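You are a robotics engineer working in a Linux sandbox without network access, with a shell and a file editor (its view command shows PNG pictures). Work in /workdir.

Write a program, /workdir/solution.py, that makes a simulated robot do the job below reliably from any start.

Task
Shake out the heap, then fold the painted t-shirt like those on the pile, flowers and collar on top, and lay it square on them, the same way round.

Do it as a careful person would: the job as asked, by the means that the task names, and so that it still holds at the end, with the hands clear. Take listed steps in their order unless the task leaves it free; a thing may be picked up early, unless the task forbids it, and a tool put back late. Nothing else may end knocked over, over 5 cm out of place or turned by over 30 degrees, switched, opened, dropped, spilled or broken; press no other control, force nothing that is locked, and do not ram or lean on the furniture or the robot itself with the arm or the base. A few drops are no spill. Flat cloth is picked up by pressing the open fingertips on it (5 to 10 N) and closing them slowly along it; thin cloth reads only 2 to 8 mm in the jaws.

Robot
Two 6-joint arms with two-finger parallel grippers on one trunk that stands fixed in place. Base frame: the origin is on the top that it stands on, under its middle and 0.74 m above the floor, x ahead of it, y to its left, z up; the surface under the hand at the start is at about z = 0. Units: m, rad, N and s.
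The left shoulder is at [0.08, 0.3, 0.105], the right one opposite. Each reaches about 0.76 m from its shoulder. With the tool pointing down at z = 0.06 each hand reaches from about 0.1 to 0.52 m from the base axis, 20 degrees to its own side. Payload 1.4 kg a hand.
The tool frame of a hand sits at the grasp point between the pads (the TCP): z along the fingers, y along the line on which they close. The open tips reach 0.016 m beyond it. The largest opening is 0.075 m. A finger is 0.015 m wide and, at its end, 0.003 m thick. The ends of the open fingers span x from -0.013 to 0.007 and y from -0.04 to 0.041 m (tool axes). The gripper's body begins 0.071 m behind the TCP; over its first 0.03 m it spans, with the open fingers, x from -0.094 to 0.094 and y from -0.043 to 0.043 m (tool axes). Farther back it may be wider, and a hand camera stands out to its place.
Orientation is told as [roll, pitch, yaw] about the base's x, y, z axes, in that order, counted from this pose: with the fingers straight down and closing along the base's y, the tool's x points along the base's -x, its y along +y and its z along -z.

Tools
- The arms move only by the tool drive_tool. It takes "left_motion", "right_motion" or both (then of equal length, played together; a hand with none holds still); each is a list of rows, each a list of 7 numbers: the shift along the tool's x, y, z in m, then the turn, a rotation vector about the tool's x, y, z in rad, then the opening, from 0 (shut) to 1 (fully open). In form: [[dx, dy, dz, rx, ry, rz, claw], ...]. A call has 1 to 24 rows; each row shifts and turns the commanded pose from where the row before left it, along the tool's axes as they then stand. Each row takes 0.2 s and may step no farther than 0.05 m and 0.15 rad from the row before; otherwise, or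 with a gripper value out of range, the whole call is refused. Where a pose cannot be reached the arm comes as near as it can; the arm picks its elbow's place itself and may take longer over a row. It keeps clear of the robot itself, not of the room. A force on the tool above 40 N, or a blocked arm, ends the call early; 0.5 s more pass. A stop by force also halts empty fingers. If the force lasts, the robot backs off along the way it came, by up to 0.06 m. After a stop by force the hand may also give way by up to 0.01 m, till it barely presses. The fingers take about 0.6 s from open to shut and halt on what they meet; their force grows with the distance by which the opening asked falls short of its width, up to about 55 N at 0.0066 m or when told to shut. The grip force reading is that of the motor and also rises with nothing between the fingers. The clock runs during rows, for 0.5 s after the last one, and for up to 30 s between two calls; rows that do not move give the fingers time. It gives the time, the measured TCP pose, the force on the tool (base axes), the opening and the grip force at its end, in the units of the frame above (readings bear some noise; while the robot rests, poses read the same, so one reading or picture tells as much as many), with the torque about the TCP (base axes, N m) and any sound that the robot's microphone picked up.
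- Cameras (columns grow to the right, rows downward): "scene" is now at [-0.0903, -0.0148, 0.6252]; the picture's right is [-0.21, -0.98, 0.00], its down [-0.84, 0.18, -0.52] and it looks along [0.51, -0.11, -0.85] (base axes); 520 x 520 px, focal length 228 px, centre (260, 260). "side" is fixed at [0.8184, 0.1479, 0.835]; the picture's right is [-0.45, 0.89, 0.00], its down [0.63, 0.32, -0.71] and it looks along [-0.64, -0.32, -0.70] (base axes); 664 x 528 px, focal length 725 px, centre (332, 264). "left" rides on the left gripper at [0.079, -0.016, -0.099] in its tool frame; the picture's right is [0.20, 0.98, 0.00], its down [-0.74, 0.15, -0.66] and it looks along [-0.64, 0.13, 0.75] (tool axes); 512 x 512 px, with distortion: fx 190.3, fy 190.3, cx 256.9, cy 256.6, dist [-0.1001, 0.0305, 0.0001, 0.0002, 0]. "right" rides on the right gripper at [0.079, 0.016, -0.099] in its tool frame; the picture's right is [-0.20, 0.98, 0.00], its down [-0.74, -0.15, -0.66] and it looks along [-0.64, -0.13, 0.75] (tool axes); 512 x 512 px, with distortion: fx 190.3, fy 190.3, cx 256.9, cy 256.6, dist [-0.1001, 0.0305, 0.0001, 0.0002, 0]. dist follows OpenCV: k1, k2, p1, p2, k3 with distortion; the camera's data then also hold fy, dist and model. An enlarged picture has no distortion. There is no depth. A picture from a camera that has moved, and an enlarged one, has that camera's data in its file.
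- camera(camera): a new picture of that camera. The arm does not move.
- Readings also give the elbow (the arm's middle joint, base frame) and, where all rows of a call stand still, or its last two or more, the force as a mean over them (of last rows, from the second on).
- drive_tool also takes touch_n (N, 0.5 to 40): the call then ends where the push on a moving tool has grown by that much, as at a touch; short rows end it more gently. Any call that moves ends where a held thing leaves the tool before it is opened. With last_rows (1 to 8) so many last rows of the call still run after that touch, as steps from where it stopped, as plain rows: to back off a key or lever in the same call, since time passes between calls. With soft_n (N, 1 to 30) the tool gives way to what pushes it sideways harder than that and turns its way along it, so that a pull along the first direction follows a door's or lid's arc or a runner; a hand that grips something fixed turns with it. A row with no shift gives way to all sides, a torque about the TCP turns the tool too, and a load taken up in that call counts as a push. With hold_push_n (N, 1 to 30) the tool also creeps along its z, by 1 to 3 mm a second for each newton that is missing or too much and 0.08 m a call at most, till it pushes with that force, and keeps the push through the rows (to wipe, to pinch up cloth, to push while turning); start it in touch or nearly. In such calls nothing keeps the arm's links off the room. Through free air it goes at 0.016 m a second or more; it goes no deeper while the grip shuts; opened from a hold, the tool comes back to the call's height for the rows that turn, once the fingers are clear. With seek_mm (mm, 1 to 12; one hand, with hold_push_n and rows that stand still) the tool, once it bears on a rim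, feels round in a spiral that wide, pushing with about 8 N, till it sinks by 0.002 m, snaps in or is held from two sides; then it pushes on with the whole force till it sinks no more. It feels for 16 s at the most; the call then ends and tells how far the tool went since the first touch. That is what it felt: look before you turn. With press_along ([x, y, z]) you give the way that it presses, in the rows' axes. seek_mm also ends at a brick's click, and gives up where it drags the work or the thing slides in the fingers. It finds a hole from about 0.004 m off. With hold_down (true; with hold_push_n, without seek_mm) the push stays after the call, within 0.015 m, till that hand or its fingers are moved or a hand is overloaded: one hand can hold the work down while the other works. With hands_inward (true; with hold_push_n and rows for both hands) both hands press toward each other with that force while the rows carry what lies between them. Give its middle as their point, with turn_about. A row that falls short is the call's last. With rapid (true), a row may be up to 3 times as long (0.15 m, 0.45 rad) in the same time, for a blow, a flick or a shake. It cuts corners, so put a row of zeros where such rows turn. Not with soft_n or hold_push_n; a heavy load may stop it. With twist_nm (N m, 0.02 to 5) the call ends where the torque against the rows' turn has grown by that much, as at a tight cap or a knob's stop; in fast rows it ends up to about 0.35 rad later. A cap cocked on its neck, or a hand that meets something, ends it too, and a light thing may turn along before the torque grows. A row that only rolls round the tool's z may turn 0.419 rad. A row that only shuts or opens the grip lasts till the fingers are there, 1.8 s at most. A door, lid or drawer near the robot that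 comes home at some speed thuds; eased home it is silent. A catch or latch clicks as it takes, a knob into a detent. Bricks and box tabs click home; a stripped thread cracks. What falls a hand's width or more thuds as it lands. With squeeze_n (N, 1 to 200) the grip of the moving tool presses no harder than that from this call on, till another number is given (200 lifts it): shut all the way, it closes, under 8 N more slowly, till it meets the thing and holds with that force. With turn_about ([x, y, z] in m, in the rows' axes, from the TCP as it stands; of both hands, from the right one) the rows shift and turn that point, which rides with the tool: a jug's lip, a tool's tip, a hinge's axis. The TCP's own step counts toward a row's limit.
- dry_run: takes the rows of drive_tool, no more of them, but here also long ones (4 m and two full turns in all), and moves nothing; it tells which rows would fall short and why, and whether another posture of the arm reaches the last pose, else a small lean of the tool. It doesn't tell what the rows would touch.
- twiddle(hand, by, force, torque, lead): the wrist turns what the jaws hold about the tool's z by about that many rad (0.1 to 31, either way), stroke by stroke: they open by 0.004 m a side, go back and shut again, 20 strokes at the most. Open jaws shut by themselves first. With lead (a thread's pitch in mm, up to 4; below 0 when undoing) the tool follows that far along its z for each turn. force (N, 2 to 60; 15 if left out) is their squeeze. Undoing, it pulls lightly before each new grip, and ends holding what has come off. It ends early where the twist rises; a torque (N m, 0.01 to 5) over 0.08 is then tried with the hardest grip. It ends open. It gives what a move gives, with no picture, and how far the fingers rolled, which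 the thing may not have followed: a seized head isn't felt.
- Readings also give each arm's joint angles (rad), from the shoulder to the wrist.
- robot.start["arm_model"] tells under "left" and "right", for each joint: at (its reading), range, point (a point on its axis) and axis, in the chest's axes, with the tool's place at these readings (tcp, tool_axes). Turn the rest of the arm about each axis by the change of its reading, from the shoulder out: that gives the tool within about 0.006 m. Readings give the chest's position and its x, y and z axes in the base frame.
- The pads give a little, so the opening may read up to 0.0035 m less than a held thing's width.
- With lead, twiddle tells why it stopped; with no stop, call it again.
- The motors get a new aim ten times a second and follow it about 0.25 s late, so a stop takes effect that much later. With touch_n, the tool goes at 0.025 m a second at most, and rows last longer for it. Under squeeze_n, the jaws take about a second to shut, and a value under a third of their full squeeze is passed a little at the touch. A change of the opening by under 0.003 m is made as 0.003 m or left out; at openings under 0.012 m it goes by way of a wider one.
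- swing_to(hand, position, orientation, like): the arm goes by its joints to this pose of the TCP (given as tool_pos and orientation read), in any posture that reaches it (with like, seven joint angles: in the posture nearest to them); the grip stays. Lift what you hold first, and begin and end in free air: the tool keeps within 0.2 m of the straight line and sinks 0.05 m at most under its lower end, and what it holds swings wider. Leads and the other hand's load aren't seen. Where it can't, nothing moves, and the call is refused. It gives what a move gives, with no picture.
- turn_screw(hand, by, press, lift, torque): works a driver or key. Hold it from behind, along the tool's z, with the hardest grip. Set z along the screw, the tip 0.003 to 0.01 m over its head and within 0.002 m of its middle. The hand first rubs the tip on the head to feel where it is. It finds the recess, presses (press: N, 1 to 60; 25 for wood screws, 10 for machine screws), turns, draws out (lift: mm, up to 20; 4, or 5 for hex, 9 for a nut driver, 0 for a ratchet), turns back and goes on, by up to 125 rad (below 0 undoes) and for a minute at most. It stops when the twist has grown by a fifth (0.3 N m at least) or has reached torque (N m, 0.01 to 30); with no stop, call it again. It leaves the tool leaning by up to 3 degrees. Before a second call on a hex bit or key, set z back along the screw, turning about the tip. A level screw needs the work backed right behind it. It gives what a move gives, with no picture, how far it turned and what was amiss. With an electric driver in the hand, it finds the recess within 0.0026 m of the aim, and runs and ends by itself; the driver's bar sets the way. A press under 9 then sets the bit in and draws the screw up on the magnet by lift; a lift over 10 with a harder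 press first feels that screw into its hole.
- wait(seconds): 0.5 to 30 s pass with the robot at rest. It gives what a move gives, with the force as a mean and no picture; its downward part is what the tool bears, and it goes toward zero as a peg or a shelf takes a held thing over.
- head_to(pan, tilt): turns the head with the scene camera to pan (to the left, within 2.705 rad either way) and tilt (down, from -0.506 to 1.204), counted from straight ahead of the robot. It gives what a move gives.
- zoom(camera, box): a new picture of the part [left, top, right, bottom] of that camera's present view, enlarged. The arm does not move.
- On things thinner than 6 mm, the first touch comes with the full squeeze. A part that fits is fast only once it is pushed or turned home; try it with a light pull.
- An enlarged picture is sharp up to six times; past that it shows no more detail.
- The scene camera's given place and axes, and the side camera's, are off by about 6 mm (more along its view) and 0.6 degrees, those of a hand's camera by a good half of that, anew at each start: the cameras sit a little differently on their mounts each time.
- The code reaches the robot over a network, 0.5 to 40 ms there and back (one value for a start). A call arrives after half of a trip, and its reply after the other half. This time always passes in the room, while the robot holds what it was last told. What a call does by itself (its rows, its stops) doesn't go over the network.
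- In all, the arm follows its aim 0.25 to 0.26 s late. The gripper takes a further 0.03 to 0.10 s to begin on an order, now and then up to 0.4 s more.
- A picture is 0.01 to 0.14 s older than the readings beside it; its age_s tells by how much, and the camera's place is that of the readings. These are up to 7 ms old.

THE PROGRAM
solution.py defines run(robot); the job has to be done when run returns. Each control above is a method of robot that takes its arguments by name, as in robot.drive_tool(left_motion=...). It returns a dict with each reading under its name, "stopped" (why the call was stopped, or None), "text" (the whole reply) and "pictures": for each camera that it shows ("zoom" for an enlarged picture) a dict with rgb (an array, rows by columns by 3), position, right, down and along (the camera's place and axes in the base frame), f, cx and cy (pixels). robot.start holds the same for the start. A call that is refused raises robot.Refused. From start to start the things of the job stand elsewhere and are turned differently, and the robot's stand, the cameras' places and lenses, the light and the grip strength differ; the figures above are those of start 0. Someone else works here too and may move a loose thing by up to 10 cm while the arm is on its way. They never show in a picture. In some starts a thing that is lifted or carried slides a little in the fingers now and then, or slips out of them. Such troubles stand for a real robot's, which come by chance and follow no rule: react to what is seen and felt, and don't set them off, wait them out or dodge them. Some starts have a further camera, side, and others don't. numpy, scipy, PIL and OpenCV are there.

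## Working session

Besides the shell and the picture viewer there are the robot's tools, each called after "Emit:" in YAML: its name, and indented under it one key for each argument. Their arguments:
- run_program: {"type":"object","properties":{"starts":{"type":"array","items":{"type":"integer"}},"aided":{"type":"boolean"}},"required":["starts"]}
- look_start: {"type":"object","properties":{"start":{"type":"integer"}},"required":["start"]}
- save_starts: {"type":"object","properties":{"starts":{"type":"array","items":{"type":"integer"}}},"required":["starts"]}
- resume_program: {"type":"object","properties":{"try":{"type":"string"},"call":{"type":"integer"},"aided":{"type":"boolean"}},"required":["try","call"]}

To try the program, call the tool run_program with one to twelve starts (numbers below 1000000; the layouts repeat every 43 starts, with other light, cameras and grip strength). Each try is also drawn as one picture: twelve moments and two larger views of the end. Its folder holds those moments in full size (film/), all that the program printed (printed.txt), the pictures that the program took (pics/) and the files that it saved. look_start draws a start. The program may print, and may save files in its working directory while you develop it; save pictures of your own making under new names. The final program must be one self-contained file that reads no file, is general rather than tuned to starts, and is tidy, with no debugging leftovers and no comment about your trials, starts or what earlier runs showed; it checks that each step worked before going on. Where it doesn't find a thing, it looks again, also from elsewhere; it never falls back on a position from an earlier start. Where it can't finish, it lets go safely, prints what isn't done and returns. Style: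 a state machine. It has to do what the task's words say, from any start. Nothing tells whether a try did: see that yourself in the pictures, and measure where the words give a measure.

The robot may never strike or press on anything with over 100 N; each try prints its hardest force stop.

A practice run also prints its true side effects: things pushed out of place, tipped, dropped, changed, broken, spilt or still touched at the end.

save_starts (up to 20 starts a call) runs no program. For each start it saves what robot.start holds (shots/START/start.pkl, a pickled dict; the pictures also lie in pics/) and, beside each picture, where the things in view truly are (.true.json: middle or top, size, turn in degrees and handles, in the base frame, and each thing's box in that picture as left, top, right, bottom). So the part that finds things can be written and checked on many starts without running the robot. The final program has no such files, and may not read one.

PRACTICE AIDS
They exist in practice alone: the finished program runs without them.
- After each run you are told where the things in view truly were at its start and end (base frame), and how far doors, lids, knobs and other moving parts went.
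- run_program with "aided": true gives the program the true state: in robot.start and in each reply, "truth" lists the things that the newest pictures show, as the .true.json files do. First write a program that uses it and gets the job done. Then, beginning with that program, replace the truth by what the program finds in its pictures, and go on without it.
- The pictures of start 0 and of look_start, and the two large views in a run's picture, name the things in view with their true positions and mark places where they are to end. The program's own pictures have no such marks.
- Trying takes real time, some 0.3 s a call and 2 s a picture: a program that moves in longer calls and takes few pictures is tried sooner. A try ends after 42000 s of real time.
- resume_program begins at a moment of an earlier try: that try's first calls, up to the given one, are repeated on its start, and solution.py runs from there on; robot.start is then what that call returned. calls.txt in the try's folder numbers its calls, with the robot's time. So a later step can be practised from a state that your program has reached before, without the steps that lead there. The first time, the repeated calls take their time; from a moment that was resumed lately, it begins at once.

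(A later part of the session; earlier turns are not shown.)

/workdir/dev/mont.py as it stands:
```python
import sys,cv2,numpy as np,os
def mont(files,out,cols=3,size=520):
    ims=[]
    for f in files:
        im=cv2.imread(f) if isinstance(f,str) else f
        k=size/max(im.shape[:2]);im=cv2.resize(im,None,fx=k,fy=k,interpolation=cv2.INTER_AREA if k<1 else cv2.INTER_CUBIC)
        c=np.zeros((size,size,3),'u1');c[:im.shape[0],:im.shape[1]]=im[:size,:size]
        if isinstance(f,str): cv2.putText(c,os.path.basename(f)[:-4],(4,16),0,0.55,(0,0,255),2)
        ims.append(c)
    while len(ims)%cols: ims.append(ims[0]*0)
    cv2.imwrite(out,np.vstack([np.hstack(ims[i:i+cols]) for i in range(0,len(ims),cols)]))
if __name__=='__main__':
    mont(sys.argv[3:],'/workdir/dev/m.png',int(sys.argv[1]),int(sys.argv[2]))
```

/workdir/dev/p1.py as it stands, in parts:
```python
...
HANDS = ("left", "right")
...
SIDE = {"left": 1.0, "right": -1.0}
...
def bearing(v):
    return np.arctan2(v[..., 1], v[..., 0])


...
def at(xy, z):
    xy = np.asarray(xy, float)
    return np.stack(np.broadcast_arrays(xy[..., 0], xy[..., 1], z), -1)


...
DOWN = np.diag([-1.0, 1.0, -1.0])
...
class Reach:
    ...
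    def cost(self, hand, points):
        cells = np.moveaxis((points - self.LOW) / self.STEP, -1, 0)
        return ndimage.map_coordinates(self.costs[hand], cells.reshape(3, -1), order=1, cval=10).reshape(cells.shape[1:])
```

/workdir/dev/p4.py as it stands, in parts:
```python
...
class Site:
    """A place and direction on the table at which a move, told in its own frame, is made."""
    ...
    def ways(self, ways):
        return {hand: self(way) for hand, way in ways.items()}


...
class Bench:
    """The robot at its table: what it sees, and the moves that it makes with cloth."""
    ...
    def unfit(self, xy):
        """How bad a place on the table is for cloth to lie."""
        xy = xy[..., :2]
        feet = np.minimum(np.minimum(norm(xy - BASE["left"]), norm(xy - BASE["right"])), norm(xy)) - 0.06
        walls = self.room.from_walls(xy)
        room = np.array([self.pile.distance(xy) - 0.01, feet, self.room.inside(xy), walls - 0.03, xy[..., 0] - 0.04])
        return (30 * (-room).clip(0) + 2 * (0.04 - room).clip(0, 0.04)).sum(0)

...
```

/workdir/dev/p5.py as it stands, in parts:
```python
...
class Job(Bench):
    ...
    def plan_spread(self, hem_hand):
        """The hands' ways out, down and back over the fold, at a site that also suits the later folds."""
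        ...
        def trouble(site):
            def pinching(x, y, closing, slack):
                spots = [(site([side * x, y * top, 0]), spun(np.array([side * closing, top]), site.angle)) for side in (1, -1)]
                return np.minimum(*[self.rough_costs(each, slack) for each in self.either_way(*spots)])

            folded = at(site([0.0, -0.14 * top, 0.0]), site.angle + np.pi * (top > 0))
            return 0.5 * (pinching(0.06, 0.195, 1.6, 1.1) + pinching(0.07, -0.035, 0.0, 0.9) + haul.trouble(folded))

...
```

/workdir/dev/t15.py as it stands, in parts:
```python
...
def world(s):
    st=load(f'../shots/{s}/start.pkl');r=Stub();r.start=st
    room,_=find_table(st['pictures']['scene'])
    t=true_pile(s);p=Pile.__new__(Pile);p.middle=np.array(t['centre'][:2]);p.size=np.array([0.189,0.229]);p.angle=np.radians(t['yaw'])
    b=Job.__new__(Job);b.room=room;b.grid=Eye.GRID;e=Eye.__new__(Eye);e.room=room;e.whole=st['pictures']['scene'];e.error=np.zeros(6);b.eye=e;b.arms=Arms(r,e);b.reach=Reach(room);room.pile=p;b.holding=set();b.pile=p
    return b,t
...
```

```bash
cd /workdir/dev; cat p5.py
```

```text
# ----------------------------------------------------------------- the job

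class Job(Bench):
    """The state machine: each state is a method that gives the next one."""
    WIDTH = 0.19
    SLEEVE = 0.19

    def __init__(self, robot):
        super().__init__(robot)
        self.folds, self.collar = 0, None
        self.holds, self.first_hand = {}, "left"
        self.failed = []
        self.tried = []

    def survey(self):
        """Take the arms out of the way, find the errors of arms and camera, and find the pile."""
        cloth = np.zeros(self.grid.shape, bool)
        for _ in range(3):
            cloth |= self.eye.view().cloth & (self.room.inside(self.grid.xy) > 0)
            for hand in HANDS:
                self.arms.find_rest(hand, self.eye, at(self.grid.xy[morph(cloth, cv2.MORPH_DILATE, 12)][::150], 0.02))
            self.arms.park()
        calibrate(self.arms, self.eye)
        self.pile = self.room.pile = Pile(self.eye, self.eye.view())
        for hand in HANDS:
            self.arms.find_rest(hand, self.eye, at(self.grid.xy[self.pile.distance(self.grid.xy) < 0.02][::100], 0.05))
        return self.judge

    def recover(self):
        self.put_down()
        return self.judge if self.pile else self.survey

    def judge(self):
        """Look how the shirt lies and choose what to do with it; the last fold begun may or may not have been made."""
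        self.arms.park()
        self.sight = sight = self.look()
        self.lie = lie = Lie(sight)
        if self.folds >= 2:
            self.box = Box(self.eye.at_height(sight.rim, 0.01), self.collar)
            self.collar = self.box.collar
        choices = ((self.stack, self.folds == 3 and self.box.fits(0.205, 0.255)),
                   (self.fold_half, self.folds == 2 and self.box.fits(0.39, 0.46)),
                   (self.fold_side, self.folds in (1, 2) and lie.misfit < 0.0045 and lie.side_fold() is not None),
                   (self.spread, self.folds < 2 and lie.misfit < 0.0075),
                   (self.rehang, self.folds < 2 and lie.misfit < 0.0075))
        return next((state for state, fits in choices if fits and self.failed.count(state) < 3), self.shake_out)

    def laid(self, folds=0):
        self.release(*HANDS)
        self.folds, self.failed = folds, []
        return self.judge

    # Shaking out: the lowest point of hanging cloth is one of its corners.

    def pinch_corner(self, corners, hand, inset=0.02):
        """Pinch the first of the corners that the hand can take."""
        for point, inward, _ in corners:
            choices = self.grips({hand: (at(point + inset * inward, 0), across(inward))})
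            grips, cost = min(choices, key=lambda choice: choice[1] + choice[0][hand].axes[:2, 0] @ inward)
            if cost < 5:
                self.tried.append(point)
                self.holds[hand] = grips[hand].axes, inward
                return self.pinch(grips)
        raise Setback("no corner of the shirt is in reach")

    def plan_trail(self, hand):
        """A way for one hand to lay the hanging shirt's tail where the other can pinch it; its site and cost."""
        way = np.linspace([0.08, 0.0, 0.53], [-0.37, 0.0, 0.2], 4)
        tail = np.array([[0.0, 0.0, 0.0], [-0.1, 0.07, 0.0], [-0.1, -0.07, 0.0], [-0.2, 0.06, 0.0], [-0.2, -0.06, 0.0], [-0.28, 0.0, 0.0]])
        site, cost = self.site({hand: way}, tail, np.arange(-50, 51, 10) - 90 * SIDE[hand], {OTHER[hand]: tail[:3]})
        return {hand: site(way)}, site, cost

    def shake_out(self):
        """Hang the shirt from one hand, shake it, lay its tail on the table and pinch that with the other."""
        sight = self.sight
        self.folds = 0

        def rank(corner):
            return 2 * corner[2] - norm(corner[0] - sight.middle) + sum(norm(corner[0] - old) < 0.05 for old in self.tried[-3:])

        plans = {hand: self.plan_trail(hand) for hand in HANDS}
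        corners = [(self.eye.at_height(point, 0.015), inward, share) for point, inward, share in sorted(sight.corners, key=rank)]
        self.first_hand = hand = min(HANDS, key=lambda hand: plans[hand][2] + self.room.hemmed_in[hand])
        ways, site, _ = plans[hand]
        self.pinch_corner(corners + [(sight.middle, heading(0.0), 1.0)], hand, 0.025)
        self.hoist(ways)
        self.shake(at(-heading(site.angle), 0), 3)
        self.arms.move(*self.along(ways, 0.07)[1:])
        self.check_hold()
        corners = [corner for corner in self.look().corners if norm(corner[0] - site.origin) < 0.3]
        self.pinch_corner(sorted(corners, key=lambda corner: 0.1 * corner[2] - corner[0] @ heading(site.angle))[:2], OTHER[hand])
        return self.lay_across

    def rehang(self):
        """Take a corner of the hem in the right hand and the cuff across from it in the left."""
        for side in (1, -1):
            spots = {"left": self.spot("cuff", side), "right": self.spot("hem", -side)}
            if all(spots.values()):
                grips, cost = self.grips(spots)[0]
                if cost < 5:
                    self.folds, self.holds = 0, {hand: (grips[hand].axes, -across(spots[hand][1])) for hand in HANDS}
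                    self.pinch(grips)
                    return self.lay_across
        return self.shake_out

    def go_slung(self, ways):
        """Take the cloth that both hands hold to the first points of the ways; gives the goals along them."""
        goals, _ = self.arms.attitudes(*self.slung({hand: self.arms.aim(hand) for hand in HANDS}, self.holds, ways))
        self.arms.move(*through(goals[:3], 0.07))
        self.check_hold()
        return goals[2:]

    def lay_across(self):
        """Hang the shirt taut between both hands, shake it and lay it down."""
        def level(span):
            return {hand: np.array([[0.0, SIDE[hand] * span / 2, 0.14]]) for hand in HANDS}

        site, _ = self.site(level(0.5), [(x, y, 0) for x in (-0.08, 0.08) for y in (-0.2, 0, 0.2)], np.arange(-40, 41, 10), {})
        span = float(np.clip(norm(self.arms.pose("left")[0] - self.arms.pose("right")[0]), 0.3, 0.42))
        span += self.tauten(self.go_slung(site.ways(level(span)))[0], 0.5, 0.06)
        height = np.interp(span, [0.35, 0.47], [0.47, 0.35])
        ways = {hand: np.linspace([height - 0.02, SIDE[hand] * span / 2, height], [0.0, SIDE[hand] * span / 2, 0.04], 4) for hand in HANDS}
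        edge = ((0.02, 0.08), (0.02, span / 2), (0.14, 0.19), (height - 0.08, 0.16), (height - 0.08, 0.05))
        cloth = np.array([(x, side * y, 0) for side in (1, -1) for x, y in edge])
        later = {hand: np.array([[0.0, SIDE[hand] * span / 2, 0], [-0.04, SIDE[hand] * span / 2, 0], [height - 0.12, SIDE[hand] * 0.12, 0]]) for hand in HANDS}
        site, _ = self.site(ways, cloth, np.arange(-80, 81, 8), later)
        goals = self.go_slung(site.ways(ways))
        self.shake(at(-heading(site.angle), 0), 2)
        self.arms.move(*through(goals[1:], 0.06))
        self.check_hold()
        self.tried.append(goals[-1][self.first_hand][0][:2])
        return self.laid()

    # Spreading and folding

    def spot(self, name, side):
        """Where and how to pinch a point of the pattern, or None if it does not lie free."""
        lie, sight = self.lie, self.sight
        own = np.array(lie.SPOTS[name]) * [side, 1]
        if not lie.lies_free(own):
            return None
        point, inner = lie.placed(lie.fit, np.array([own, own + 0.01 * np.array(lie.INWARD[name]) * [side, 1]]))
        if name == "shoulder":
            inward = unit(inner - point)
            return at(sight.rim[norm(sight.rim - point).argmin()] + 0.016 * inward, 0), across(inward)
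        tip, inward, _ = min(sight.corners, key=lambda corner: norm(corner[0] - point))
        return (at(tip + 0.02 * inward, 0), across(inward)) if norm(tip - point) < 0.05 else None

    def spread(self):
        """Hang the shirt by one side and fling it down; if it comes to lie on its face, fold that side over too."""
        lie, options = self.lie, []
        for side in (1, -1):
            spots = self.spot("hem", side), self.spot("shoulder", side)
            if not all(spots):
                continue
            inward = np.diff(lie.placed(lie.fit, np.array([[0.08 * side, -0.1], [0.07 * side, -0.1]])), axis=0)[0]
            doubled = lie.turned_over(np.array([0.24 * side, -0.1])) != lie.turned_over(np.array([0.08 * side, -0.1]))
            for hem_hand in HANDS:
                choices = self.grips({hem_hand: spots[0], OTHER[hem_hand]: spots[1]})
                grips, cost = choices[0]
                edge = unit((grips["left"].point - grips["right"].point)[:2])
                flips = across(inward) @ edge < 0 and not doubled
                if cost < 6:
                    options.append((0.3 * cost - 1.5 * flips + doubled + 2.5 * (hem_hand == "left"), hem_hand, choices, edge, flips))
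        if not options:
            return self.rehang
        _, hem_hand, choices, edge, flips = min(options, key=lambda option: option[0])
        ways, site = self.plan_spread(hem_hand)
        grips, goals = self.best_course(choices, lambda grips: self.slung(
            {hand: (point + 0.025 * UP, axes) for hand, (point, axes) in grips.items()},
            {hand: (grip.axes, -SIDE[hand] * edge) for hand, grip in grips.items()}, ways))
        self.folds = 0
        self.pinch(grips)
        self.arms.move(*through(goals[:2], 0.07))
        goals, extra = goals[2:], self.tauten(goals[2], 0.42, 0.02)
        self.shake(at(heading(site.angle), 0), 1)
        chest = np.mgrid[-0.08:0.08:0.008, -0.08:0.08:0.008].reshape(2, -1).T
        hem, top = ways[hem_hand][0], ways[OTHER[hem_hand]][0]
        folding = flips and self.eye.sees_flowers(top + (chest[:, :1] + 0.11) * unit(hem - top) + (chest[:, 1:] - 0.15) * UP)
        courses = [self.widened(goals, share * extra) for share in (1, 0.5, 0)]
        self.arms.move_best([*through(each[1:-3], 0.13), *through(each[-3:-2], 0.06)] for each in courses)
        if folding:
            self.arms.move_best(through(each[-2:]) for each in courses)
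        self.check_hold()
        return self.laid(int(folding))

    def plan_spread(self, hem_hand):
        """The hands' ways out, down and back over the fold, at a site that also suits the later folds."""
        top = -SIDE[hem_hand]
        top_x, hem_x, z, span = np.array([(0.09, 0.08, 0.47, 0.4), (0.3, 0.24, 0.445, 0.395), (0.28, 0.23, 0.36, 0.395), (0.08, 0.07, 0.2, 0.4),
                                          (-0.03, -0.035, 0.11, 0.395), (-0.12, -0.125, 0.035, 0.38), (-0.08, -0.085, 0.05, 0.375), (-0.04, -0.045, 0.02, 0.375)]).T
        ways = {hem_hand: np.c_[hem_x, (-0.014 - span / 2) * top, z], OTHER[hem_hand]: np.c_[top_x, (span / 2 - 0.014) * top, 0.97 * z]}
        cloth = np.array([(-0.12, 0.2), (-0.12, 0), (-0.12, -0.215), (0.03, -0.215), (0.16, -0.215), (0.16, -0.14), (0.16, -0.07),
                          (0.16, 0.0), (0.22, 0.03), (0.27, 0.115), (0.15, 0.18), (0.03, 0.215)]) * [1, top]
        ends = [[0.0, 0.21 * top, 0.0], [0.0, -0.225 * top, 0.0]]
        later = {hem_hand: np.array([[0.146, -0.2 * top, 0], *ends]), OTHER[hem_hand]: np.array([[0.23, 0.11 * top, 0], *ends])}

        haul = Haul(self)

        def trouble(site):
            def pinching(x, y, closing, slack):
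                spots = [(site([side * x, y * top, 0]), spun(np.array([side * closing, top]), site.angle)) for side in (1, -1)]
                return np.minimum(*[self.rough_costs(each, slack) for each in self.either_way(*spots)])

            folded = at(site([0.0, -0.14 * top, 0.0]), site.angle + np.pi * (top > 0))
            return 0.5 * (pinching(0.06, 0.195, 1.6, 1.1) + pinching(0.07, -0.035, 0.0, 0.9) + haul.trouble(folded))

        site, _ = self.site(ways, at(cloth, 0), np.arange(-60, 91, 5), later, trouble)
        return site.ways(ways), site

    def within(self, point, height, inset=0.021):
        """The nearest place at which both fingertips stand on the shirt, whose edge lies at a height."""
        places = self.grid.xy[self.grid.depth(self.grid.fill(self.eye.at_height(self.sight.rim, height))) >= inset]
        return at(places[norm(places - point[:2]).argmin()], 0)

    def fold_side(self):
        """Fold the second side over, by its hem and its sleeve."""
        lie = self.lie
        side, outward = -lie.side_fold(), -heading(lie.fit[3])
        shirt, self.collar = Site(lie.fit[:2], lie.fit[2]), side * across(outward)
        line = 0.75 * self.WIDTH + (outward @ lie.unfolded(np.array([0.0, -0.1])) - lie.fit[4]) / 2
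        hem, sleeve = (self.within(shirt([x * side, y, 0]), 0.003) for x, y in ((0.18, -0.44), (self.SLEEVE + 0.01, -0.045)))

        def target(point):
            return point + at(2 * (line - point[:2] @ outward) * outward + 0.02 * ((2 * point - hem - sleeve)[:2] @ self.collar) * self.collar, 0)

        self.folds = 2
        self.fold(self.grips(*self.either_way((hem, outward), (sleeve, outward)), slack=0.9), target, 0.8)
        return self.judge

    def fold_half(self):
        """Fold the collar down over the hem by the ends of the neckline, so far that it falls open beyond it."""
        frame, spots = self.box.frame, []
        rim = spun(self.eye.at_height(self.sight.rim, 0.003) - frame.origin, -frame.angle)
        for side in (-1, 1):
            x, y = max(rim[np.abs(side * rim[:, 0] - 0.055) < 0.03], key=lambda point: point[1])
            spots.append((frame([x + side * 0.005, y - 0.017, 0]), spun(np.array([side, 0.6]), frame.angle)))
        beside = (spots[0][0] + spots[1][0])[:2] / 2 @ heading(frame.angle)

        def target(point):
            return frame([1.06 * (point[:2] @ heading(frame.angle) - beside), -self.box.length, 0.015])

        self.fold(self.grips(*self.either_way(*spots)), target, 0.55, opening=0.03)
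        self.folds, self.collar = 3, -self.collar
        return self.judge

    def stack(self):
        """Draw the folded shirt by the ends of its fold onto the pile, or first to where the hands can change sides."""
        box, haul = self.box, Haul(self)
        for side, poses, heights, onto in haul.routes(np.r_[box.frame.origin, box.frame.angle]):
            own = {hand: np.array([side * SIDE[hand] * (box.width - 0.025), 0.018 - box.length, 0]) for hand in HANDS}
            ways = {hand: haul.tips(hand, at(Site(poses[:, :2], poses[:, 2])(own[hand]), heights)) for hand in HANDS}
            try:
                grips, goals = self.best_course(
                    self.grips({hand: (box.frame(own[hand]), -self.collar) for hand in HANDS}, slack=0.9),
                    lambda grips: (ways, {hand: turn(2, poses[:, 2] - poses[0, 2]) @ grip.axes for hand, grip in grips.items()}))
                break
            except Setback:
                continue
        else:
            raise Setback("there is no way onto the pile")
        self.pinch(grips)
        self.arms.move(*through(goals[:-3]))
        self.check_hold()
        self.arms.move_true(through(goals[-3:-2]))
        self.arms.move_true(through(goals[-2:]))
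        self.collar = across(heading(poses[-1, 2]))
        self.release(*HANDS)
        return self.inspect if onto else self.judge

    def inspect(self):
        self.arms.park()
        return None
```

```bash
cd /workdir/dev; cat hook.py e3.py e5.py r.py t40.py t15.py st.py t39.py v.sh lg.sh
```

```text
# ================================================================ development hooks
import builtins, os, re, time, pickle
np.set_printoptions(precision=3, suppress=True, linewidth=220)
_log = open('log.txt', 'w', buffering=1)
def print(*a, **k): builtins.print(*a, file=_log, **k)
START = int(re.findall(r'start(\d+)', os.getcwd())[-1])
class Spy:
    def __init__(s, robot):
        s._r = robot; s.start = robot.start; s.Refused = robot.Refused; s.n = 0; s.clock = 0; s.truth = robot.start.get('truth'); s.t0 = time.time()
    def __getattr__(s, name):
        def call(**k):
            t = time.time(); out = getattr(s._r, name)(**k); s.n += 1
            if out.get('truth'): s.truth = out['truth']
            if 'clock' in out:
                extra = [l for l in out['text'].split('\n') if not l.startswith(('left_', 'right_', 'chest', 'clock', 'head', 'stops so')) and 'joints allow' not in l]
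                hs = [h for h in HANDS if h + '_motion' in k]
                print(f'  [{s.n} {name} wall {time.time()-t:.0f} dt {out["clock"]-s.clock:.1f} t {out["clock"]}]', *[f'{h[0].upper()} {out[h+"_tool_pos"]} F{out[h+"_wrist_force"]} w {out[h+"_grip_width"]}' for h in hs], *(['!!', extra] if extra else []))
                s.clock = out['clock']
            return out
        return call
    def shirt(s):
        return next((t for t in s.truth or [] if t['name'].startswith('painted t')), None)
_count = [0]
def keep(name, im, obj=None):
    _count[0] += 1
    f = f'k{_count[0]:03d}_{name}'
    print('KEEP', f, obj['n'] if obj else '')
    cv2.imwrite(f + '.jpg', im[..., ::-1], [cv2.IMWRITE_JPEG_QUALITY, 92])
    if obj: pickle.dump(obj, open(f + '.pkl', 'wb'))
def _mark(im,g,lie):
    P=lambda c:np.round(g.cell(c)[...,::-1]).astype(np.int32)
    for p in P(lie.placed(lie.fit,lie.RIM)): cv2.circle(im,tuple(p.tolist()),1,(255,255,0),-1)
def _plain(o,skip): return {k:v for k,v in vars(o).items() if k not in skip}
class Dev(Job):
    def __init__(s,robot):
        s.robot=robot;super().__init__(robot);s.state='start'
    @classmethod
    def resumed(cls,robot,run,pkl):
        c=pickle.load(open(f'/workdir/runs/{run}/cal.pkl','rb'));d=pickle.load(open(f'/workdir/runs/{run}/{pkl}.pkl','rb'));pickle.dump(c,open('cal.pkl','wb'))
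        def init(e,robot):
            e.robot=robot;e.error,e.table_blue,e.whole=c['err'],c['tb'],c['whole'];r=c['room'];e.room=Room(r['normals'],r['offsets'],r['walled'])
        Eye.__init__=init
        if 'arms' in d: robot.start=dict(d['arms']['reply'])
        s=cls(robot);robot.n=d['n'];s.arms.error=c['aerr'];s.pile=Pile.__new__(Pile);vars(s.pile).update(d['pile']);s.pile.eye=s.eye;s.room.pile=s.pile
        if 'arms' in d: vars(s.arms).update(d['arms']);vars(s).update(d['job'])
        else:
            for h in HANDS: s.arms.rests[h]=s.arms.pose(h);s.arms.jaw[h]=0.04
        return s
    def look(s):
        g=super().look();t=s.robot.shirt()
        im=g.view.rgb.copy();P=lambda c:tuple(s.grid.cell(c)[::-1].astype(int).tolist())
        for c,d,_ in g.corners: cv2.circle(im,P(c),7,(255,0,255),1)
        cv2.drawContours(im,cv2.findContours(s.pile.mask(s.grid).astype('u1'),0,1)[0],-1,(0,255,0),1)
        txt=''
        if s.state=='judge' and s.grid.area(g.mask)>0.05:
            lie=Lie(g);_mark(im,s.grid,lie);txt=f'{lie.misfit*1000:.1f}'
        if t:
            for i,c in enumerate(t['own_corners']+[t['neck']]): cv2.circle(im,P(c),3,[(255,0,0),(255,0,0),(0,255,0),(0,255,0),(255,255,255)][i],-1)
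            print('TRUTH',t['own_corners'],t['neck'],t['lies_open'],t['top_z'])
        print('LOOK',s.state,txt,'area',round(s.grid.area(g.mask),3),'pile',s.pile.middle,round(np.degrees(s.pile.angle)))
        im=im[70:440,110:530].copy();cv2.putText(im,f's{START} {txt}',(290,16),0,0.55,(200,0,0),2)
        s.save(im,g.view.picture)
        return g
    def save(s,im,pic):
        keep(s.state,im,dict(pic=pic,truth=s.robot.truth,pile=_plain(s.pile,['eye']),n=s.robot.n,
            arms=dict(_plain(s.arms,['robot','room','reach']),reply={k:v for k,v in s.arms.reply.items() if k!='pictures'}),job={k:v for k,v in vars(s).items() if k in('collar','open_side','folds','holds','holding')}))
    def survey(s):
        out=super().survey();eye,arms=s.eye,s.arms
        pickle.dump(dict(err=eye.error,aerr=arms.error,tb=eye.table_blue,room=_plain(eye.room,['pile']),whole=eye.whole,pile=_plain(s.pile,['eye'])),open('cal.pkl','wb'))
        return out
    def site(s,*a):
        t=time.process_time();o=super().site(*a);print('SITE',list(a[0]),o[0].origin,np.degrees(o[0].angle).round(),round(o[1],2),'cpu',round(time.process_time()-t,2));return o
    def snap(s,name='hang'):
        keep(name,s.robot.camera(camera='scene')['pictures']['scene']['rgb'][:400,60:460])
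    def shake(s,*a):
        super().shake(*a)
        if len(s.holding)==2 and SNAP: s.snap()
    def tauten(s,g,*a):
        o=super().tauten(g,*a);print('SPAN',round(o+norm(g['left'][0]-g['right'][0]),3),[attitude(h,*g[h][:2]).round(1).tolist() for h in HANDS],'w',[s.arms.width(h) for h in HANDS]);return o
    def judge(s):
        o=super().judge()
        if s.folds>=2: b=s.box;print('BOX',b.frame.origin,np.degrees(b.frame.angle).round(),np.round([2*b.width,2*b.length,b.fill],3))
        return o
    def hanging(s):
        p=np.mean([s.arms.pose(h)[0] for h in s.holding],0)
        keep('carry',s.eye.close_up([p+[x,y,z] for x in(-.15,.15) for y in(-.15,.15) for z in(0.03,-0.3)])['rgb'])
    def inspect(s):
        s.arms.park();pic=s.eye.view(s.pile.middle,0.22).picture;t=s.robot.shirt()
        if t:
            P=sorted([x for x in s.robot.truth if x['name'].startswith('folded')],key=lambda x:-x['centre'][2])[0];A=turn(2,np.radians(P['yaw']))[:2,:2]
            o=lambda c:(1000*np.r_[(np.array(c[:2])-P['centre'][:2])@A,c[2]]).round().astype(int).tolist()
            print('FINAL',t);print('OWN corners',[o(c) for c in t['corners']],'neck',o(t['neck']),'hem,cuffs',[o(c) for c in t['own_corners']],'top',t['top_z'],'est',o([*s.pile.middle,0]))
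        s.save(pic['rgb'],pic)
        return super().inspect()
    def pinch(s,grips,*a,**k):
        print('PINCH',{h:(p[:2],attitude(h,p,R).round(2)) for h,(p,R) in grips.items()});super().pinch(grips,*a,**k)
        if s.state in CAMS: s.cams()
    def cams(s):
        keep('cams',np.hstack([s.robot.camera(camera=h)['pictures'][h]['rgb'][100:400,160:360] for h in HANDS]))
    def release(s,*h,**k):
        if s.state in CAMS: s.cams()
        super().release(*h,**k)
_plan,_best,_play=Arms.plan,Arms.choose,Arms.play
_faults=[]
def _logged(s,legs,*a):
    out=_plan(s,legs,*a);_faults.append((round(float(out[2]),3),{h:w[-1][0].round(2) for h,w in out[0].items()}))
    return out
def _moved(s,routes,**k):
    _faults.clear()
    try: return _best(s,routes,**k)
    finally:
        if _faults[-1][0]>0.004: print('  faults',[f for f,_ in _faults],_faults[0][1])
def _played(s,ways,*a):
    _play(s,ways,*a);print('  [lag',*[(1000*(s.aim(h)[0]-s.pose(h)[0])).round() for h in ways],'tip',*[s.pose(h)[0] for h in ways],0)
Arms.plan,Arms.choose,Arms.play=_logged,_moved,_played
SNAP=True;CAMS=()
def drive(job,state,steps,until=()):
    import traceback
    for _ in range(steps):
        if state is None or state.__name__ in until: break
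        job.state=state.__name__;print('STATE',job.state,'call',job.robot.n,'t',job.robot.clock,'wall',round(time.time()-job.robot.t0))
        try: state=state()
        except Setback as e:
            print('SETBACK',e);job.failed.append(state);state=job.recover if job.failed.count(job.recover)<3 else None
        except Exception:
            print(traceback.format_exc());break
        if time.time()-job.robot.t0>WALL and job.state=='judge': break
WALL=6000
RUN=int((re.findall(r'(\d+)_start',os.getcwd()) or [0])[-1])
def run(robot):
    job=Dev(Spy(robot))
    drive(job,job.survey,26)
CAMS=()
class X(Dev):
    def judge(s):
        o=super().judge();print('WOULD',o.__name__,s.lie.side_fold());return s.spread
def run(robot):
    job=X.resumed(Spy(robot),'054_start0','k011_judge')
    drive(job,job.judge,9,('rehang',))
"""spread site and course per layout"""
from t15 import *
import builtins
out=builtins.print
def print(*a): pass
for s in map(int,sys.argv[2:]):
  j,_=world(s)
  for hem in {'r':['right'],'l':['left'],'b':['right','left']}[sys.argv[1]]:
    for h in HANDS: j.arms.sent[h]=(np.array([0.35,0.33*SIDE[h],0.16]),DOWN)
    got=[];j.site=lambda *a:(got.append(Bench.site(j,*a)),got[-1])[1]
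    ways,S=j.plan_spread(hem);top=-SIDE[hem]
    sp={hem:(S([0.146,-0.2*top,0]),spun(np.array([0.7,0.7*top]),S.angle)),OTHER[hem]:(S([0.138,0.172*top,0]),spun(np.array([0.9,-0.4*top]),S.angle))}
    ch=j.grips(sp);edge=across(heading(S.angle));res=[]
    for g,c in ch:
        goals,more=j.arms.attitudes(*j.slung({h:(p+0.025*UP,a) for h,(p,a) in g.items()},{h:(g[h].axes,-SIDE[h]*edge) for h in HANDS},ways))
        f=j.arms.plan([leg(**{h:(p+0.025*UP,a,None) for h,(p,a) in g.items()}),*through(goals)],1)[2];res.append((round(c,1),round(more,1),round(f,3)))
    out(s,hem,S.origin,np.degrees(S.angle).round(),round(got[0][1],1),[tuple(map(float,r)) for r in res],flush=True)
exec(open('lib.py').read())
import time
class Stub: pass
def world(s):
    st=load(f'../shots/{s}/start.pkl');r=Stub();r.start=st
    room,_=find_table(st['pictures']['scene'])
    t=true_pile(s);p=Pile.__new__(Pile);p.middle=np.array(t['centre'][:2]);p.size=np.array([0.189,0.229]);p.angle=np.radians(t['yaw'])
    b=Job.__new__(Job);b.room=room;b.grid=Eye.GRID;e=Eye.__new__(Eye);e.room=room;e.whole=st['pictures']['scene'];e.error=np.zeros(6);b.eye=e;b.arms=Arms(r,e);b.reach=Reach(room);room.pile=p;b.holding=set();b.pile=p
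    return b,t
if __name__=='__main__':
  for s in range(33):
    b,t=world(s)
    o=np.argsort(bearing(b.room.normals))
    print(s,b.pile.middle,np.degrees(b.pile.angle).round(),[(int(np.degrees(bearing(b.room.normals[k]))),round(b.room.offsets[k],2),'W' if b.room.walled[k] else '') for k in o if b.room.normals[k,0]>-0.5].__repr__().replace('np.float64',''),[round(float(b.room.clearance(b.arms.balls(h))),3) for h in HANDS])
"""Load a kept state into a Job on the stand-in: j=state('059_start0/k005_judge')"""
import sys,os,pickle,numpy as np,builtins
from fake import Fake
os.makedirs('/tmp/000_start0',exist_ok=True);_d=os.getcwd();os.chdir('/tmp/000_start0');sys.path.insert(0,'/workdir')
import solution as S
from solution import *
os.chdir(_d);S.print=print=builtins.print;S.keep=lambda *a:None
def state(name,cls=None):
    run,pk=name.split('/');st=int(run.split('start')[1]);k=pickle.load(open(f'/workdir/runs/{name}.pkl','rb'))
    r=Fake(st);r.o=dict(k['arms']['reply']);r.o['truth']=k['truth'];r.start=dict(r.o);r.truth=k['truth'];r.n=0;r.clock=0
    r.shirt=lambda:None
    c=pickle.load(open(f'/workdir/runs/{run}/cal.pkl','rb'));r.zoom=lambda **_:dict(pictures={'zoom':k['pic']},text='');r.pic=c['whole']
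    os.chdir('/tmp/000_start0');j=(cls or S.Dev).resumed(r,run,pk);os.chdir(_d);j.true=next((t for t in k['truth'] or [] if t['name'].startswith('painted t')),None)
    return j
"""dry-run states from kept looks: t39.py name..."""
from st import *
import traceback
Arms.play=S._play
for n in sys.argv[1:]:
    j=state(n);print('=====',n);f=j.judge
    try:
        for i in range(3):
            j.state=f.__name__;print('STATE',j.state);f=f()
            if i==0: print('misfit',round(j.lie.misfit*1000,1))
            if f.__name__=='judge': break
    except Setback as e: print('SETBACK',e)
#!/bin/bash
# usage: v.sh run  (log without calls, and all kept pictures)
cd /workdir/dev; W=${W:-260} ./lg.sh ../runs/$1* | grep -v '^TRUTH\|^LOOK\|^FINAL'
fs=(); for f in ../runs/$1*/k*.jpg; do p=${f%.jpg}.pkl; if [ -f $p ] && [[ $f != *inspect* ]]; then fs+=($p); else fs+=($f); fi; done
python3 z.py ${C:-3} ${S:-400} "${fs[@]:${F:-0}}"
#!/bin/bash
# usage: lg.sh folder...
for f in "$@"; do echo "=== $f"; grep -v '^  \[.*[0-9]$\|KEEP' $f/log.txt | cut -c1-${W:-200}; done
```

```bash
cd /workdir/dev; cat lib.py | head -40; cat > t41.py <<'E'
"""which marks of the spread are hard, per layout"""
from t15 import *
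import builtins
out=builtins.print
def print(*a): pass
for s in map(int,sys.argv[1:]):
  j,_=world(s);hem='right'
  for h in HANDS: j.arms.sent[h]=(np.array([0.35,0.33*SIDE[h],0.16]),DOWN)
  o=np.argsort(bearing(j.room.normals))
  out('==',s,j.pile.middle,np.degrees(j.pile.angle).round(),[(int(np.degrees(bearing(j.room.normals[k]))),float(round(j.room.offsets[k],2)),'W' if j.room.walled[k] else '') for k in o])
  got=[]
  def site(ways,cloth,angles,later,trouble):
      got.append((ways,cloth,later,trouble))
      low={h:w[-4:] for h,w in ways.items()}
      return Bench.site(j,low,cloth,angles,later,trouble)
  j.site=site
  w,S=j.plan_spread(hem);ways,cloth,later,trouble=got[0]
  out('site',S.origin,np.degrees(S.angle).round(),'cloth',j.unfit(S(cloth)).round(1),'trouble',trouble(Site(S.origin[None],np.array([S.angle]))))
  for h in HANDS: out(h,w[h].round(2).tolist(),'\n   ',j.reach.cost(h,w[h]).round(1),'later',j.reach.cost(h,S(later[h])).round(1))
E
python3 t41.py 2 5 9 12 14 24 28
```

```text
import pickle,sys,glob,json,os
for f in sorted(glob.glob('/workdir/dev/p[0-9].py')): exec(open(f).read())
from mont import mont
np.set_printoptions(precision=3,suppress=True,linewidth=200)
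def mkeye(run):
    d=pickle.load(open(run+'/cal.pkl','rb'));e=Eye.__new__(Eye)
    e.error,e.table_blue,e.whole=d['err'],d['tb'],d['whole'];r=d['room'];e.room=Room(r['normals'],r['offsets'],r['walled'])
    return e
def load(f): return pickle.load(open(f,'rb'))
def start_of(r): return int(r.rstrip('/').split('start')[-1])
def true_pile(s): return max([t for t in json.load(open(f'/workdir/shots/{s}/pics/000_scene.true.json'))['things'] if t['name'].startswith('folded')],key=lambda t:t['centre'][2])
== 2 [0.542 0.139] 162.0 [(-90, 0.45, 'W'), (0, 0.76, 'W'), (90, 0.4, ''), (180, 0.4, '')]
site [0.3  0.03] -10.0 cloth [0.  0.  0.  0.  0.  0.  0.  0.  0.3 1.6 1.  0. ] trouble [1.554]
left [[0.42, 0.2, 0.46], [0.63, 0.16, 0.43], [0.61, 0.16, 0.35], [0.41, 0.2, 0.19], [0.3, 0.22, 0.11], [0.21, 0.22, 0.03], [0.25, 0.21, 0.05], [0.29, 0.21, 0.02]] 
    [0. 1. 0. 0. 0. 0. 0. 0.] later [0. 0. 0.]
right [[0.34, -0.19, 0.47], [0.5, -0.22, 0.44], [0.49, -0.22, 0.36], [0.33, -0.19, 0.2], [0.23, -0.17, 0.11], [0.14, -0.15, 0.04], [0.18, -0.15, 0.05], [0.22, -0.16, 0.02]] 
    [9.7 3.6 2.4 3.  0.1 0.  0.  0. ] later [0.  0.4 0. ]
== 5 [0.59  0.162] -172.0 [(-179, 0.4, ''), (-89, 0.44, 'W'), (0, 0.74, 'W'), (90, 0.38, '')]
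site [0.285 0.   ] 25.0 cloth [0.  0.  0.  0.  0.  0.  0.  0.  0.  0.2 0.  0. ] trouble [3.547]
left [[0.29, 0.21, 0.46], [0.48, 0.29, 0.43], [0.46, 0.28, 0.35], [0.28, 0.2, 0.19], [0.18, 0.15, 0.11], [0.1, 0.11, 0.03], [0.14, 0.12, 0.05], [0.18, 0.14, 0.02]] 
    [0.  0.  0.  0.  0.  0.1 0.  0. ] later [0.  0.  0.4]
right [[0.45, -0.16, 0.47], [0.59, -0.09, 0.44], [0.58, -0.09, 0.36], [0.44, -0.16, 0.2], [0.34, -0.21, 0.11], [0.26, -0.24, 0.04], [0.29, -0.22, 0.05], [0.33, -0.2, 0.02]] 
    [4.1 0.2 0.  0.  0.  0.  0.  0. ] later [0. 0. 0.]
== 9 [0.496 0.227] 166.0 [(-178, 0.53, ''), (-88, 0.43, 'W'), (1, 0.76, 'W'), (91, 0.4, '')]
site [0.345 0.   ] 20.0 cloth [0.  0.  0.  0.  0.  0.  0.  0.  0.5 1.2 1.2 0. ] trouble [1.5]
left [[0.37, 0.21, 0.46], [0.56, 0.28, 0.43], [0.55, 0.27, 0.35], [0.36, 0.2, 0.19], [0.25, 0.16, 0.11], [0.17, 0.12, 0.03], [0.21, 0.14, 0.05], [0.25, 0.15, 0.02]] 
    [0. 0. 0. 0. 0. 0. 0. 0.] later [0.  0.  0.5]
right [[0.49, -0.17, 0.47], [0.64, -0.12, 0.44], [0.63, -0.12, 0.36], [0.48, -0.18, 0.2], [0.38, -0.21, 0.11], [0.3, -0.23, 0.04], [0.33, -0.22, 0.05], [0.37, -0.2, 0.02]] 
    [6.1 3.1 0.  0.2 0.4 0.  0.  0. ] later [0.  0.1 0. ]
== 12 [0.568 0.194] -147.0 [(-179, 0.59, ''), (-89, 0.44, 'W'), (1, 0.74, 'W'), (91, 0.4, '')]
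site [ 0.33 -0.03] 30.0 cloth [0.  0.  0.  0.  0.  0.  0.  0.  0.2 1.8 0.  0. ] trouble [3.278]
left [[0.31, 0.18, 0.46], [0.5, 0.28, 0.43], [0.48, 0.27, 0.35], [0.31, 0.17, 0.19], [0.21, 0.11, 0.11], [0.14, 0.06, 0.03], [0.17, 0.08, 0.05], [0.21, 0.1, 0.02]] 
    [0. 0. 0. 0. 0. 0. 0. 0.] later [0.  0.  0.7]
right [[0.51, -0.18, 0.47], [0.64, -0.09, 0.44], [0.63, -0.1, 0.36], [0.5, -0.18, 0.2], [0.41, -0.23, 0.11], [0.32, -0.27, 0.04], [0.36, -0.25, 0.05], [0.39, -0.23, 0.02]] 
    [4.  6.2 0.  0.  0.2 0.1 0.  0. ] later [0. 0. 0.]
== 14 [0.561 0.135] -172.0 [(-90, 0.44, 'W'), (0, 0.74, 'W'), (90, 0.4, ''), (180, 0.32, '')]
site [0.285 0.015] 30.0 cloth [0.  0.  0.  0.  0.  0.  0.1 0.  0.3 0.1 0.  0. ] trouble [4.203]
left [[0.27, 0.22, 0.46], [0.45, 0.32, 0.43], [0.44, 0.31, 0.35], [0.26, 0.22, 0.19], [0.17, 0.16, 0.11], [0.09, 0.11, 0.03], [0.13, 0.13, 0.05], [0.16, 0.15, 0.02]] 
    [0.6 0.  0.  0.  0.  0.2 0.  0. ] later [0.  0.  0.4]
right [[0.46, -0.13, 0.47], [0.6, -0.05, 0.44], [0.59, -0.05, 0.36], [0.45, -0.14, 0.2], [0.36, -0.19, 0.11], [0.28, -0.22, 0.04], [0.31, -0.2, 0.05], [0.35, -0.18, 0.02]] 
    [2.9 0.6 0.  0.  0.  0.  0.  0. ] later [0. 0. 0.]
== 24 [0.544 0.156] -167.0 [(-179, 0.5, ''), (-89, 0.42, 'W'), (1, 0.74, 'W'), (91, 0.4, '')]
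site [0.375 0.06 ] -10.0 cloth [0.  0.  0.  0.  0.  0.  0.  0.3 0.4 0.1 2.3 0.1] trouble [4.207]
left [[0.5, 0.23, 0.46], [0.7, 0.19, 0.43], [0.68, 0.19, 0.35], [0.49, 0.23, 0.19], [0.38, 0.25, 0.11], [0.29, 0.25, 0.03], [0.33, 0.24, 0.05], [0.37, 0.24, 0.02]] 
    [0.  9.  0.2 0.  0.  0.  0.  0. ] later [0.3 0.  0.1]
right [[0.42, -0.16, 0.47], [0.57, -0.19, 0.44], [0.56, -0.19, 0.36], [0.41, -0.16, 0.2], [0.3, -0.14, 0.11], [0.22, -0.12, 0.04], [0.26, -0.12, 0.05], [0.3, -0.13, 0.02]] 
    [8.2 6.4 5.5 1.6 0.  0.  0.  0. ] later [0.  0.8 0. ]
== 28 [0.52  0.212] -173.0 [(-179, 0.42, ''), (-89, 0.44, 'W'), (0, 0.76, 'W'), (90, 0.4, '')]
site [0.39 0.  ] 25.0 cloth [0.  0.  0.  0.  0.  0.  0.  0.  0.9 1.2 1.2 0. ] trouble [1.995]
left [[0.39, 0.21, 0.46], [0.58, 0.29, 0.43], [0.57, 0.28, 0.35], [0.38, 0.2, 0.19], [0.29, 0.15, 0.11], [0.21, 0.11, 0.03], [0.24, 0.12, 0.05], [0.28, 0.14, 0.02]] 
    [0. 0. 0. 0. 0. 0. 0. 0.] later [0.  0.  0.8]
right [[0.55, -0.16, 0.47], [0.7, -0.09, 0.44], [0.69, -0.09, 0.36], [0.54, -0.16, 0.2], [0.45, -0.21, 0.11], [0.36, -0.24, 0.04], [0.4, -0.22, 0.05], [0.43, -0.2, 0.02]] 
    [3.  9.1 0.1 0.  0.  0.  0.  0. ] later [0.2 0.1 0. ]
```

```bash
cd /workdir/dev; cat > t42.py <<'E'
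from t15 import *
j,_=world(int(sys.argv[1]))
np.set_printoptions(linewidth=250)
ys=np.arange(0.35,-0.36,-0.05);xs=np.arange(0.7,0.19,-0.05)
for z in (0.36,0.40,0.44,0.47):
    print('z',z,'   y:',' '.join(f'{y*100:3.0f}' for y in ys))
    for x in xs:
        print(f'{x:.2f}        ',*[' '.join(f'{c:3.0f}' for c in j.reach.cost(h,at(np.c_[x+0*ys,ys],z)))+'   |' for h in HANDS])
E
python3 t42.py 5; grep -n "def plan_spread" -A12 old_p5c.txt
```

```text
z 0.36    y:  35  30  25  20  15  10   5   0  -5 -10 -15 -20 -25 -30 -35
0.70           2   2   2   2   3   3   3   3   6  10  10  10  10  10  10   |  10  10  10  10  10   9   5   3   3   2   2   2   3   5   8   |
0.65           0   0   0   0   0   0   0   0   0   0   5  10  10  10  10   |  10  10  10  10   5   0   0   0   0   0   0   1   3   6   8   |
0.60           0   0   0   0   0   0   0   0   0   0   0   5  10  10  10   |  10  10  10   3   0   0   0   0   0   0   0   1   4   6   8   |
0.55           0   0   0   0   0   0   0   0   0   0   0   0   5  10  10   |  10  10   3   0   0   0   0   0   0   0   0   2   5   9  10   |
0.50           0   0   0   0   0   0   0   0   0   0   0   0   0   5  10   |  10   8   0   0   0   0   0   0   0   0   0   3   5   9  10   |
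0.45           0   0   0   0   0   0   0   0   0   0   0   0   0   1  10   |   9   0   0   0   0   0   0   0   0   0   1   3   6   9  10   |
0.40           0   0   0   0   0   0   0   0   0   0   0   0   0   0   3   |   3   0   0   0   0   0   0   0   0   1   2   4   6   9  10   |
0.35           0   0   0   0   0   0   0   0   0   0   0   0   0   0   0   |   0   0   0   0   0   0   0   0   1   2   5   7   9  10  10   |
0.30           0   0   0   0   0   0   0   0   0   0   0   0   0   0   0   |   0   0   0   0   0   0   0   1   2   7  10  10  10  10  10   |
0.25           0   1   0   0   0   0   0   0   0   0   0   0   0   0   0   |   0   0   0   0   0   0   0   1   7  10  10  10  10  10  10   |
0.20           5   8   5   2   0   0   0   0   0   0   0   0   0   0   0   |   0   0   0   0   0   0   1   4  10  10  10  10  10  10  10   |
z 0.4    y:  35  30  25  20  15  10   5   0  -5 -10 -15 -20 -25 -30 -35
0.70           7   6   6   7   7   7   7   7   9  10  10  10  10  10  10   |  10  10  10  10  10  10   8   8   7   7   6   6   7   8   9   |
0.65           3   3   3   3   3   3   3   4   4   6   8  10  10  10  10   |  10  10  10  10   8   6   4   3   3   3   3   3   5   8   9   |
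0.60           1   1   1   1   1   1   1   1   1   0   3   8  10  10  10   |  10  10  10   8   3   1   1   1   0   0   1   2   5   8   9   |
0.55           0   0   0   0   0   0   0   0   0   0   0   3   8  10  10   |  10  10   8   2   0   0   0   0   0   0   1   3   6   9  10   |
0.50           0   0   0   0   0   0   0   0   0   0   0   0   3   8  10   |  10   9   3   0   0   0   0   0   0   0   1   3   6   9  10   |
0.45           0   0   0   0   0   0   0   0   0   0   0   0   0   7  10   |  10   6   0   0   0   0   0   0   0   1   2   4   6   9  10   |
0.40           0   0   0   0   0   0   0   0   0   0   0   0   0   1   8   |   8   1   0   0   0   0   0   0   1   2   3   5   7   9  10   |
0.35           0   0   0   0   0   0   0   0   0   0   0   0   0   0   6   |   5   0   0   0   0   0   0   1   2   3   6   9  10  10  10   |
0.30           0   0   0   0   0   0   0   0   0   0   0   0   0   0   3   |   1   0   0   0   0   0   0   2   4   8  10  10  10  10  10   |
0.25           1   2   1   0   0   0   0   0   0   0   0   0   0   0   3   |   0   0   0   0   0   0   1   3   8  10  10  10  10  10  10   |
0.20           7   8   7   4   1   0   0   0   0   0   0   0   0   0   3   |   0   0   0   0   0   0   1   6  10  10  10  10  10  10  10   |
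z 0.44    y:  35  30  25  20  15  10   5   0  -5 -10 -15 -20 -25 -30 -35
0.70           9   9   9   9   9   9   9  10  10  10  10  10  10  10  10   |  10  10  10  10  10  10  10  10   9   9   9   9   9   9  10   |
0.65           6   6   6   6   6   6   6   7   7   9  10  10  10  10  10   |  10  10  10  10  10  10   7   7   6   6   6   6   6   9  10   |
0.60           1   1   1   1   1   1   1   1   1   4   7  10  10  10  10   |  10  10  10  10   6   4   2   1   1   1   1   2   5   9  10   |
0.55           0   0   0   0   0   0   0   0   0   0   2   7  10  10  10   |  10  10  10   5   3   0   0   0   0   0   1   3   6   9  10   |
0.50           0   0   0   0   0   0   0   0   0   0   0   3   7  10  10   |  10  10   6   3   0   0   0   0   0   1   2   4   6   9  10   |
0.45           0   0   0   0   0   0   0   0   0   0   0   0   3  10  10   |  10   9   3   0   0   0   0   0   1   1   3   5   7   9  10   |
0.40           0   0   0   0   0   0   0   0   0   0   0   0   1   4  10   |  10   4   1   0   0   0   0   1   2   3   4   6   8   9  10   |
0.35           0   0   0   0   0   0   0   0   0   0   0   0   0   3   9   |   9   3   0   0   0   0   0   2   2   5   8  10  10  10  10   |
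0.30           0   0   0   0   0   0   0   0   0   0   0   0   0   1   7   |   4   1   0   0   0   0   1   2   5   9  10  10  10  10  10   |
0.25           2   3   2   1   0   0   0   0   0   0   0   0   0   1   6   |   3   0   0   0   0   0   2   4   9  10  10  10  10  10  10   |
0.20           9   9   9   5   2   0   0   0   0   0   0   0   0   1   6   |   3   0   0   0   0   1   2   7  10  10  10  10  10  10  10   |
z 0.47    y:  35  30  25  20  15  10   5   0  -5 -10 -15 -20 -25 -30 -35
0.70          10  10  10  10  10  10  10  10  10  10  10  10  10  10  10   |  10  10  10  10  10  10  10  10  10  10  10  10  10  10  10   |
0.65           9   8   8   8   8   8   8   9   9  10  10  10  10  10  10   |  10  10  10  10  10  10   9   9   8   8   8   8   8   9  10   |
0.60           1   1   1   1   1   1   1   1   2   8   9  10  10  10  10   |  10  10  10  10   9   8   3   1   1   1   1   3   5   9  10   |
0.55           0   0   0   0   0   0   0   0   0   0   6   9  10  10  10   |  10  10  10   9   7   0   0   0   0   0   1   3   6   9  10   |
0.50           0   0   0   0   0   0   0   0   0   0   0   6   9  10  10   |  10  10   9   7   0   0   0   0   0   1   2   4   6   9  10   |
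0.45           0   0   0   0   0   0   0   0   0   0   0   1   8  10  10   |  10  10   8   0   0   0   0   0   1   2   4   6   7   9  10   |
0.40           0   0   0   0   0   0   0   0   0   0   0   0   2   9  10   |  10   8   2   0   0   0   0   1   3   3   4   7   9  10  10   |
0.35           0   0   0   0   0   0   0   0   0   0   0   0   0   8  10   |  10   7   0   0   0   0   1   3   3   6   9  10  10  10  10   |
0.30           0   0   0   0   0   0   0   0   0   0   0   0   0   2   9   |   9   2   0   0   0   0   2   3   6  10  10  10  10  10  10   |
0.25           3   4   3   1   0   0   0   0   0   0   0   0   0   1   9   |   8   0   0   0   0   1   3   5  10  10  10  10  10  10  10   |
0.20          10  10   9   7   2   0   0   0   0   0   0   0   0   1   9   |   7   0   0   0   0   2   3   8  10  10  10  10  10  10  10   |
172:    def plan_spread(self, hem_hand):
173-        """The hands' ways down and then back over the fold, at a site that also suits the later folds."""
174-        top = -SIDE[hem_hand]
175-        path = np.array([(0.29, 0.45), (0.15, 0.315), (0.01, 0.175), (-0.125, 0.035), (-0.085, 0.05), (-0.045, 0.02)])
176-        ways = {hem_hand: at(np.c_[path[:, 0], np.full(6, -0.2 * top)], path[:, 1]),
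177-                OTHER[hem_hand]: at(np.c_[path[:, 0] + 0.005, np.full(6, 0.172 * top)], path[:, 1])}
178-        cloth = np.array([(-0.12, 0.2), (-0.12, 0), (-0.12, -0.215), (0.03, -0.215), (0.16, -0.215), (0.16, -0.14), (0.16, -0.07),
179-                          (0.16, 0.0), (0.22, 0.03), (0.27, 0.115), (0.15, 0.18), (0.03, 0.215)]) * [1, top]
180-        ends = [[0.0, 0.21 * top, 0.0], [0.0, -0.225 * top, 0.0]]
181-        later = {hem_hand: np.array([[0.146, -0.2 * top, 0], *ends]), OTHER[hem_hand]: np.array([[0.23, 0.11 * top, 0], *ends])}
182-
183-        haul = Haul(self)
184-
```

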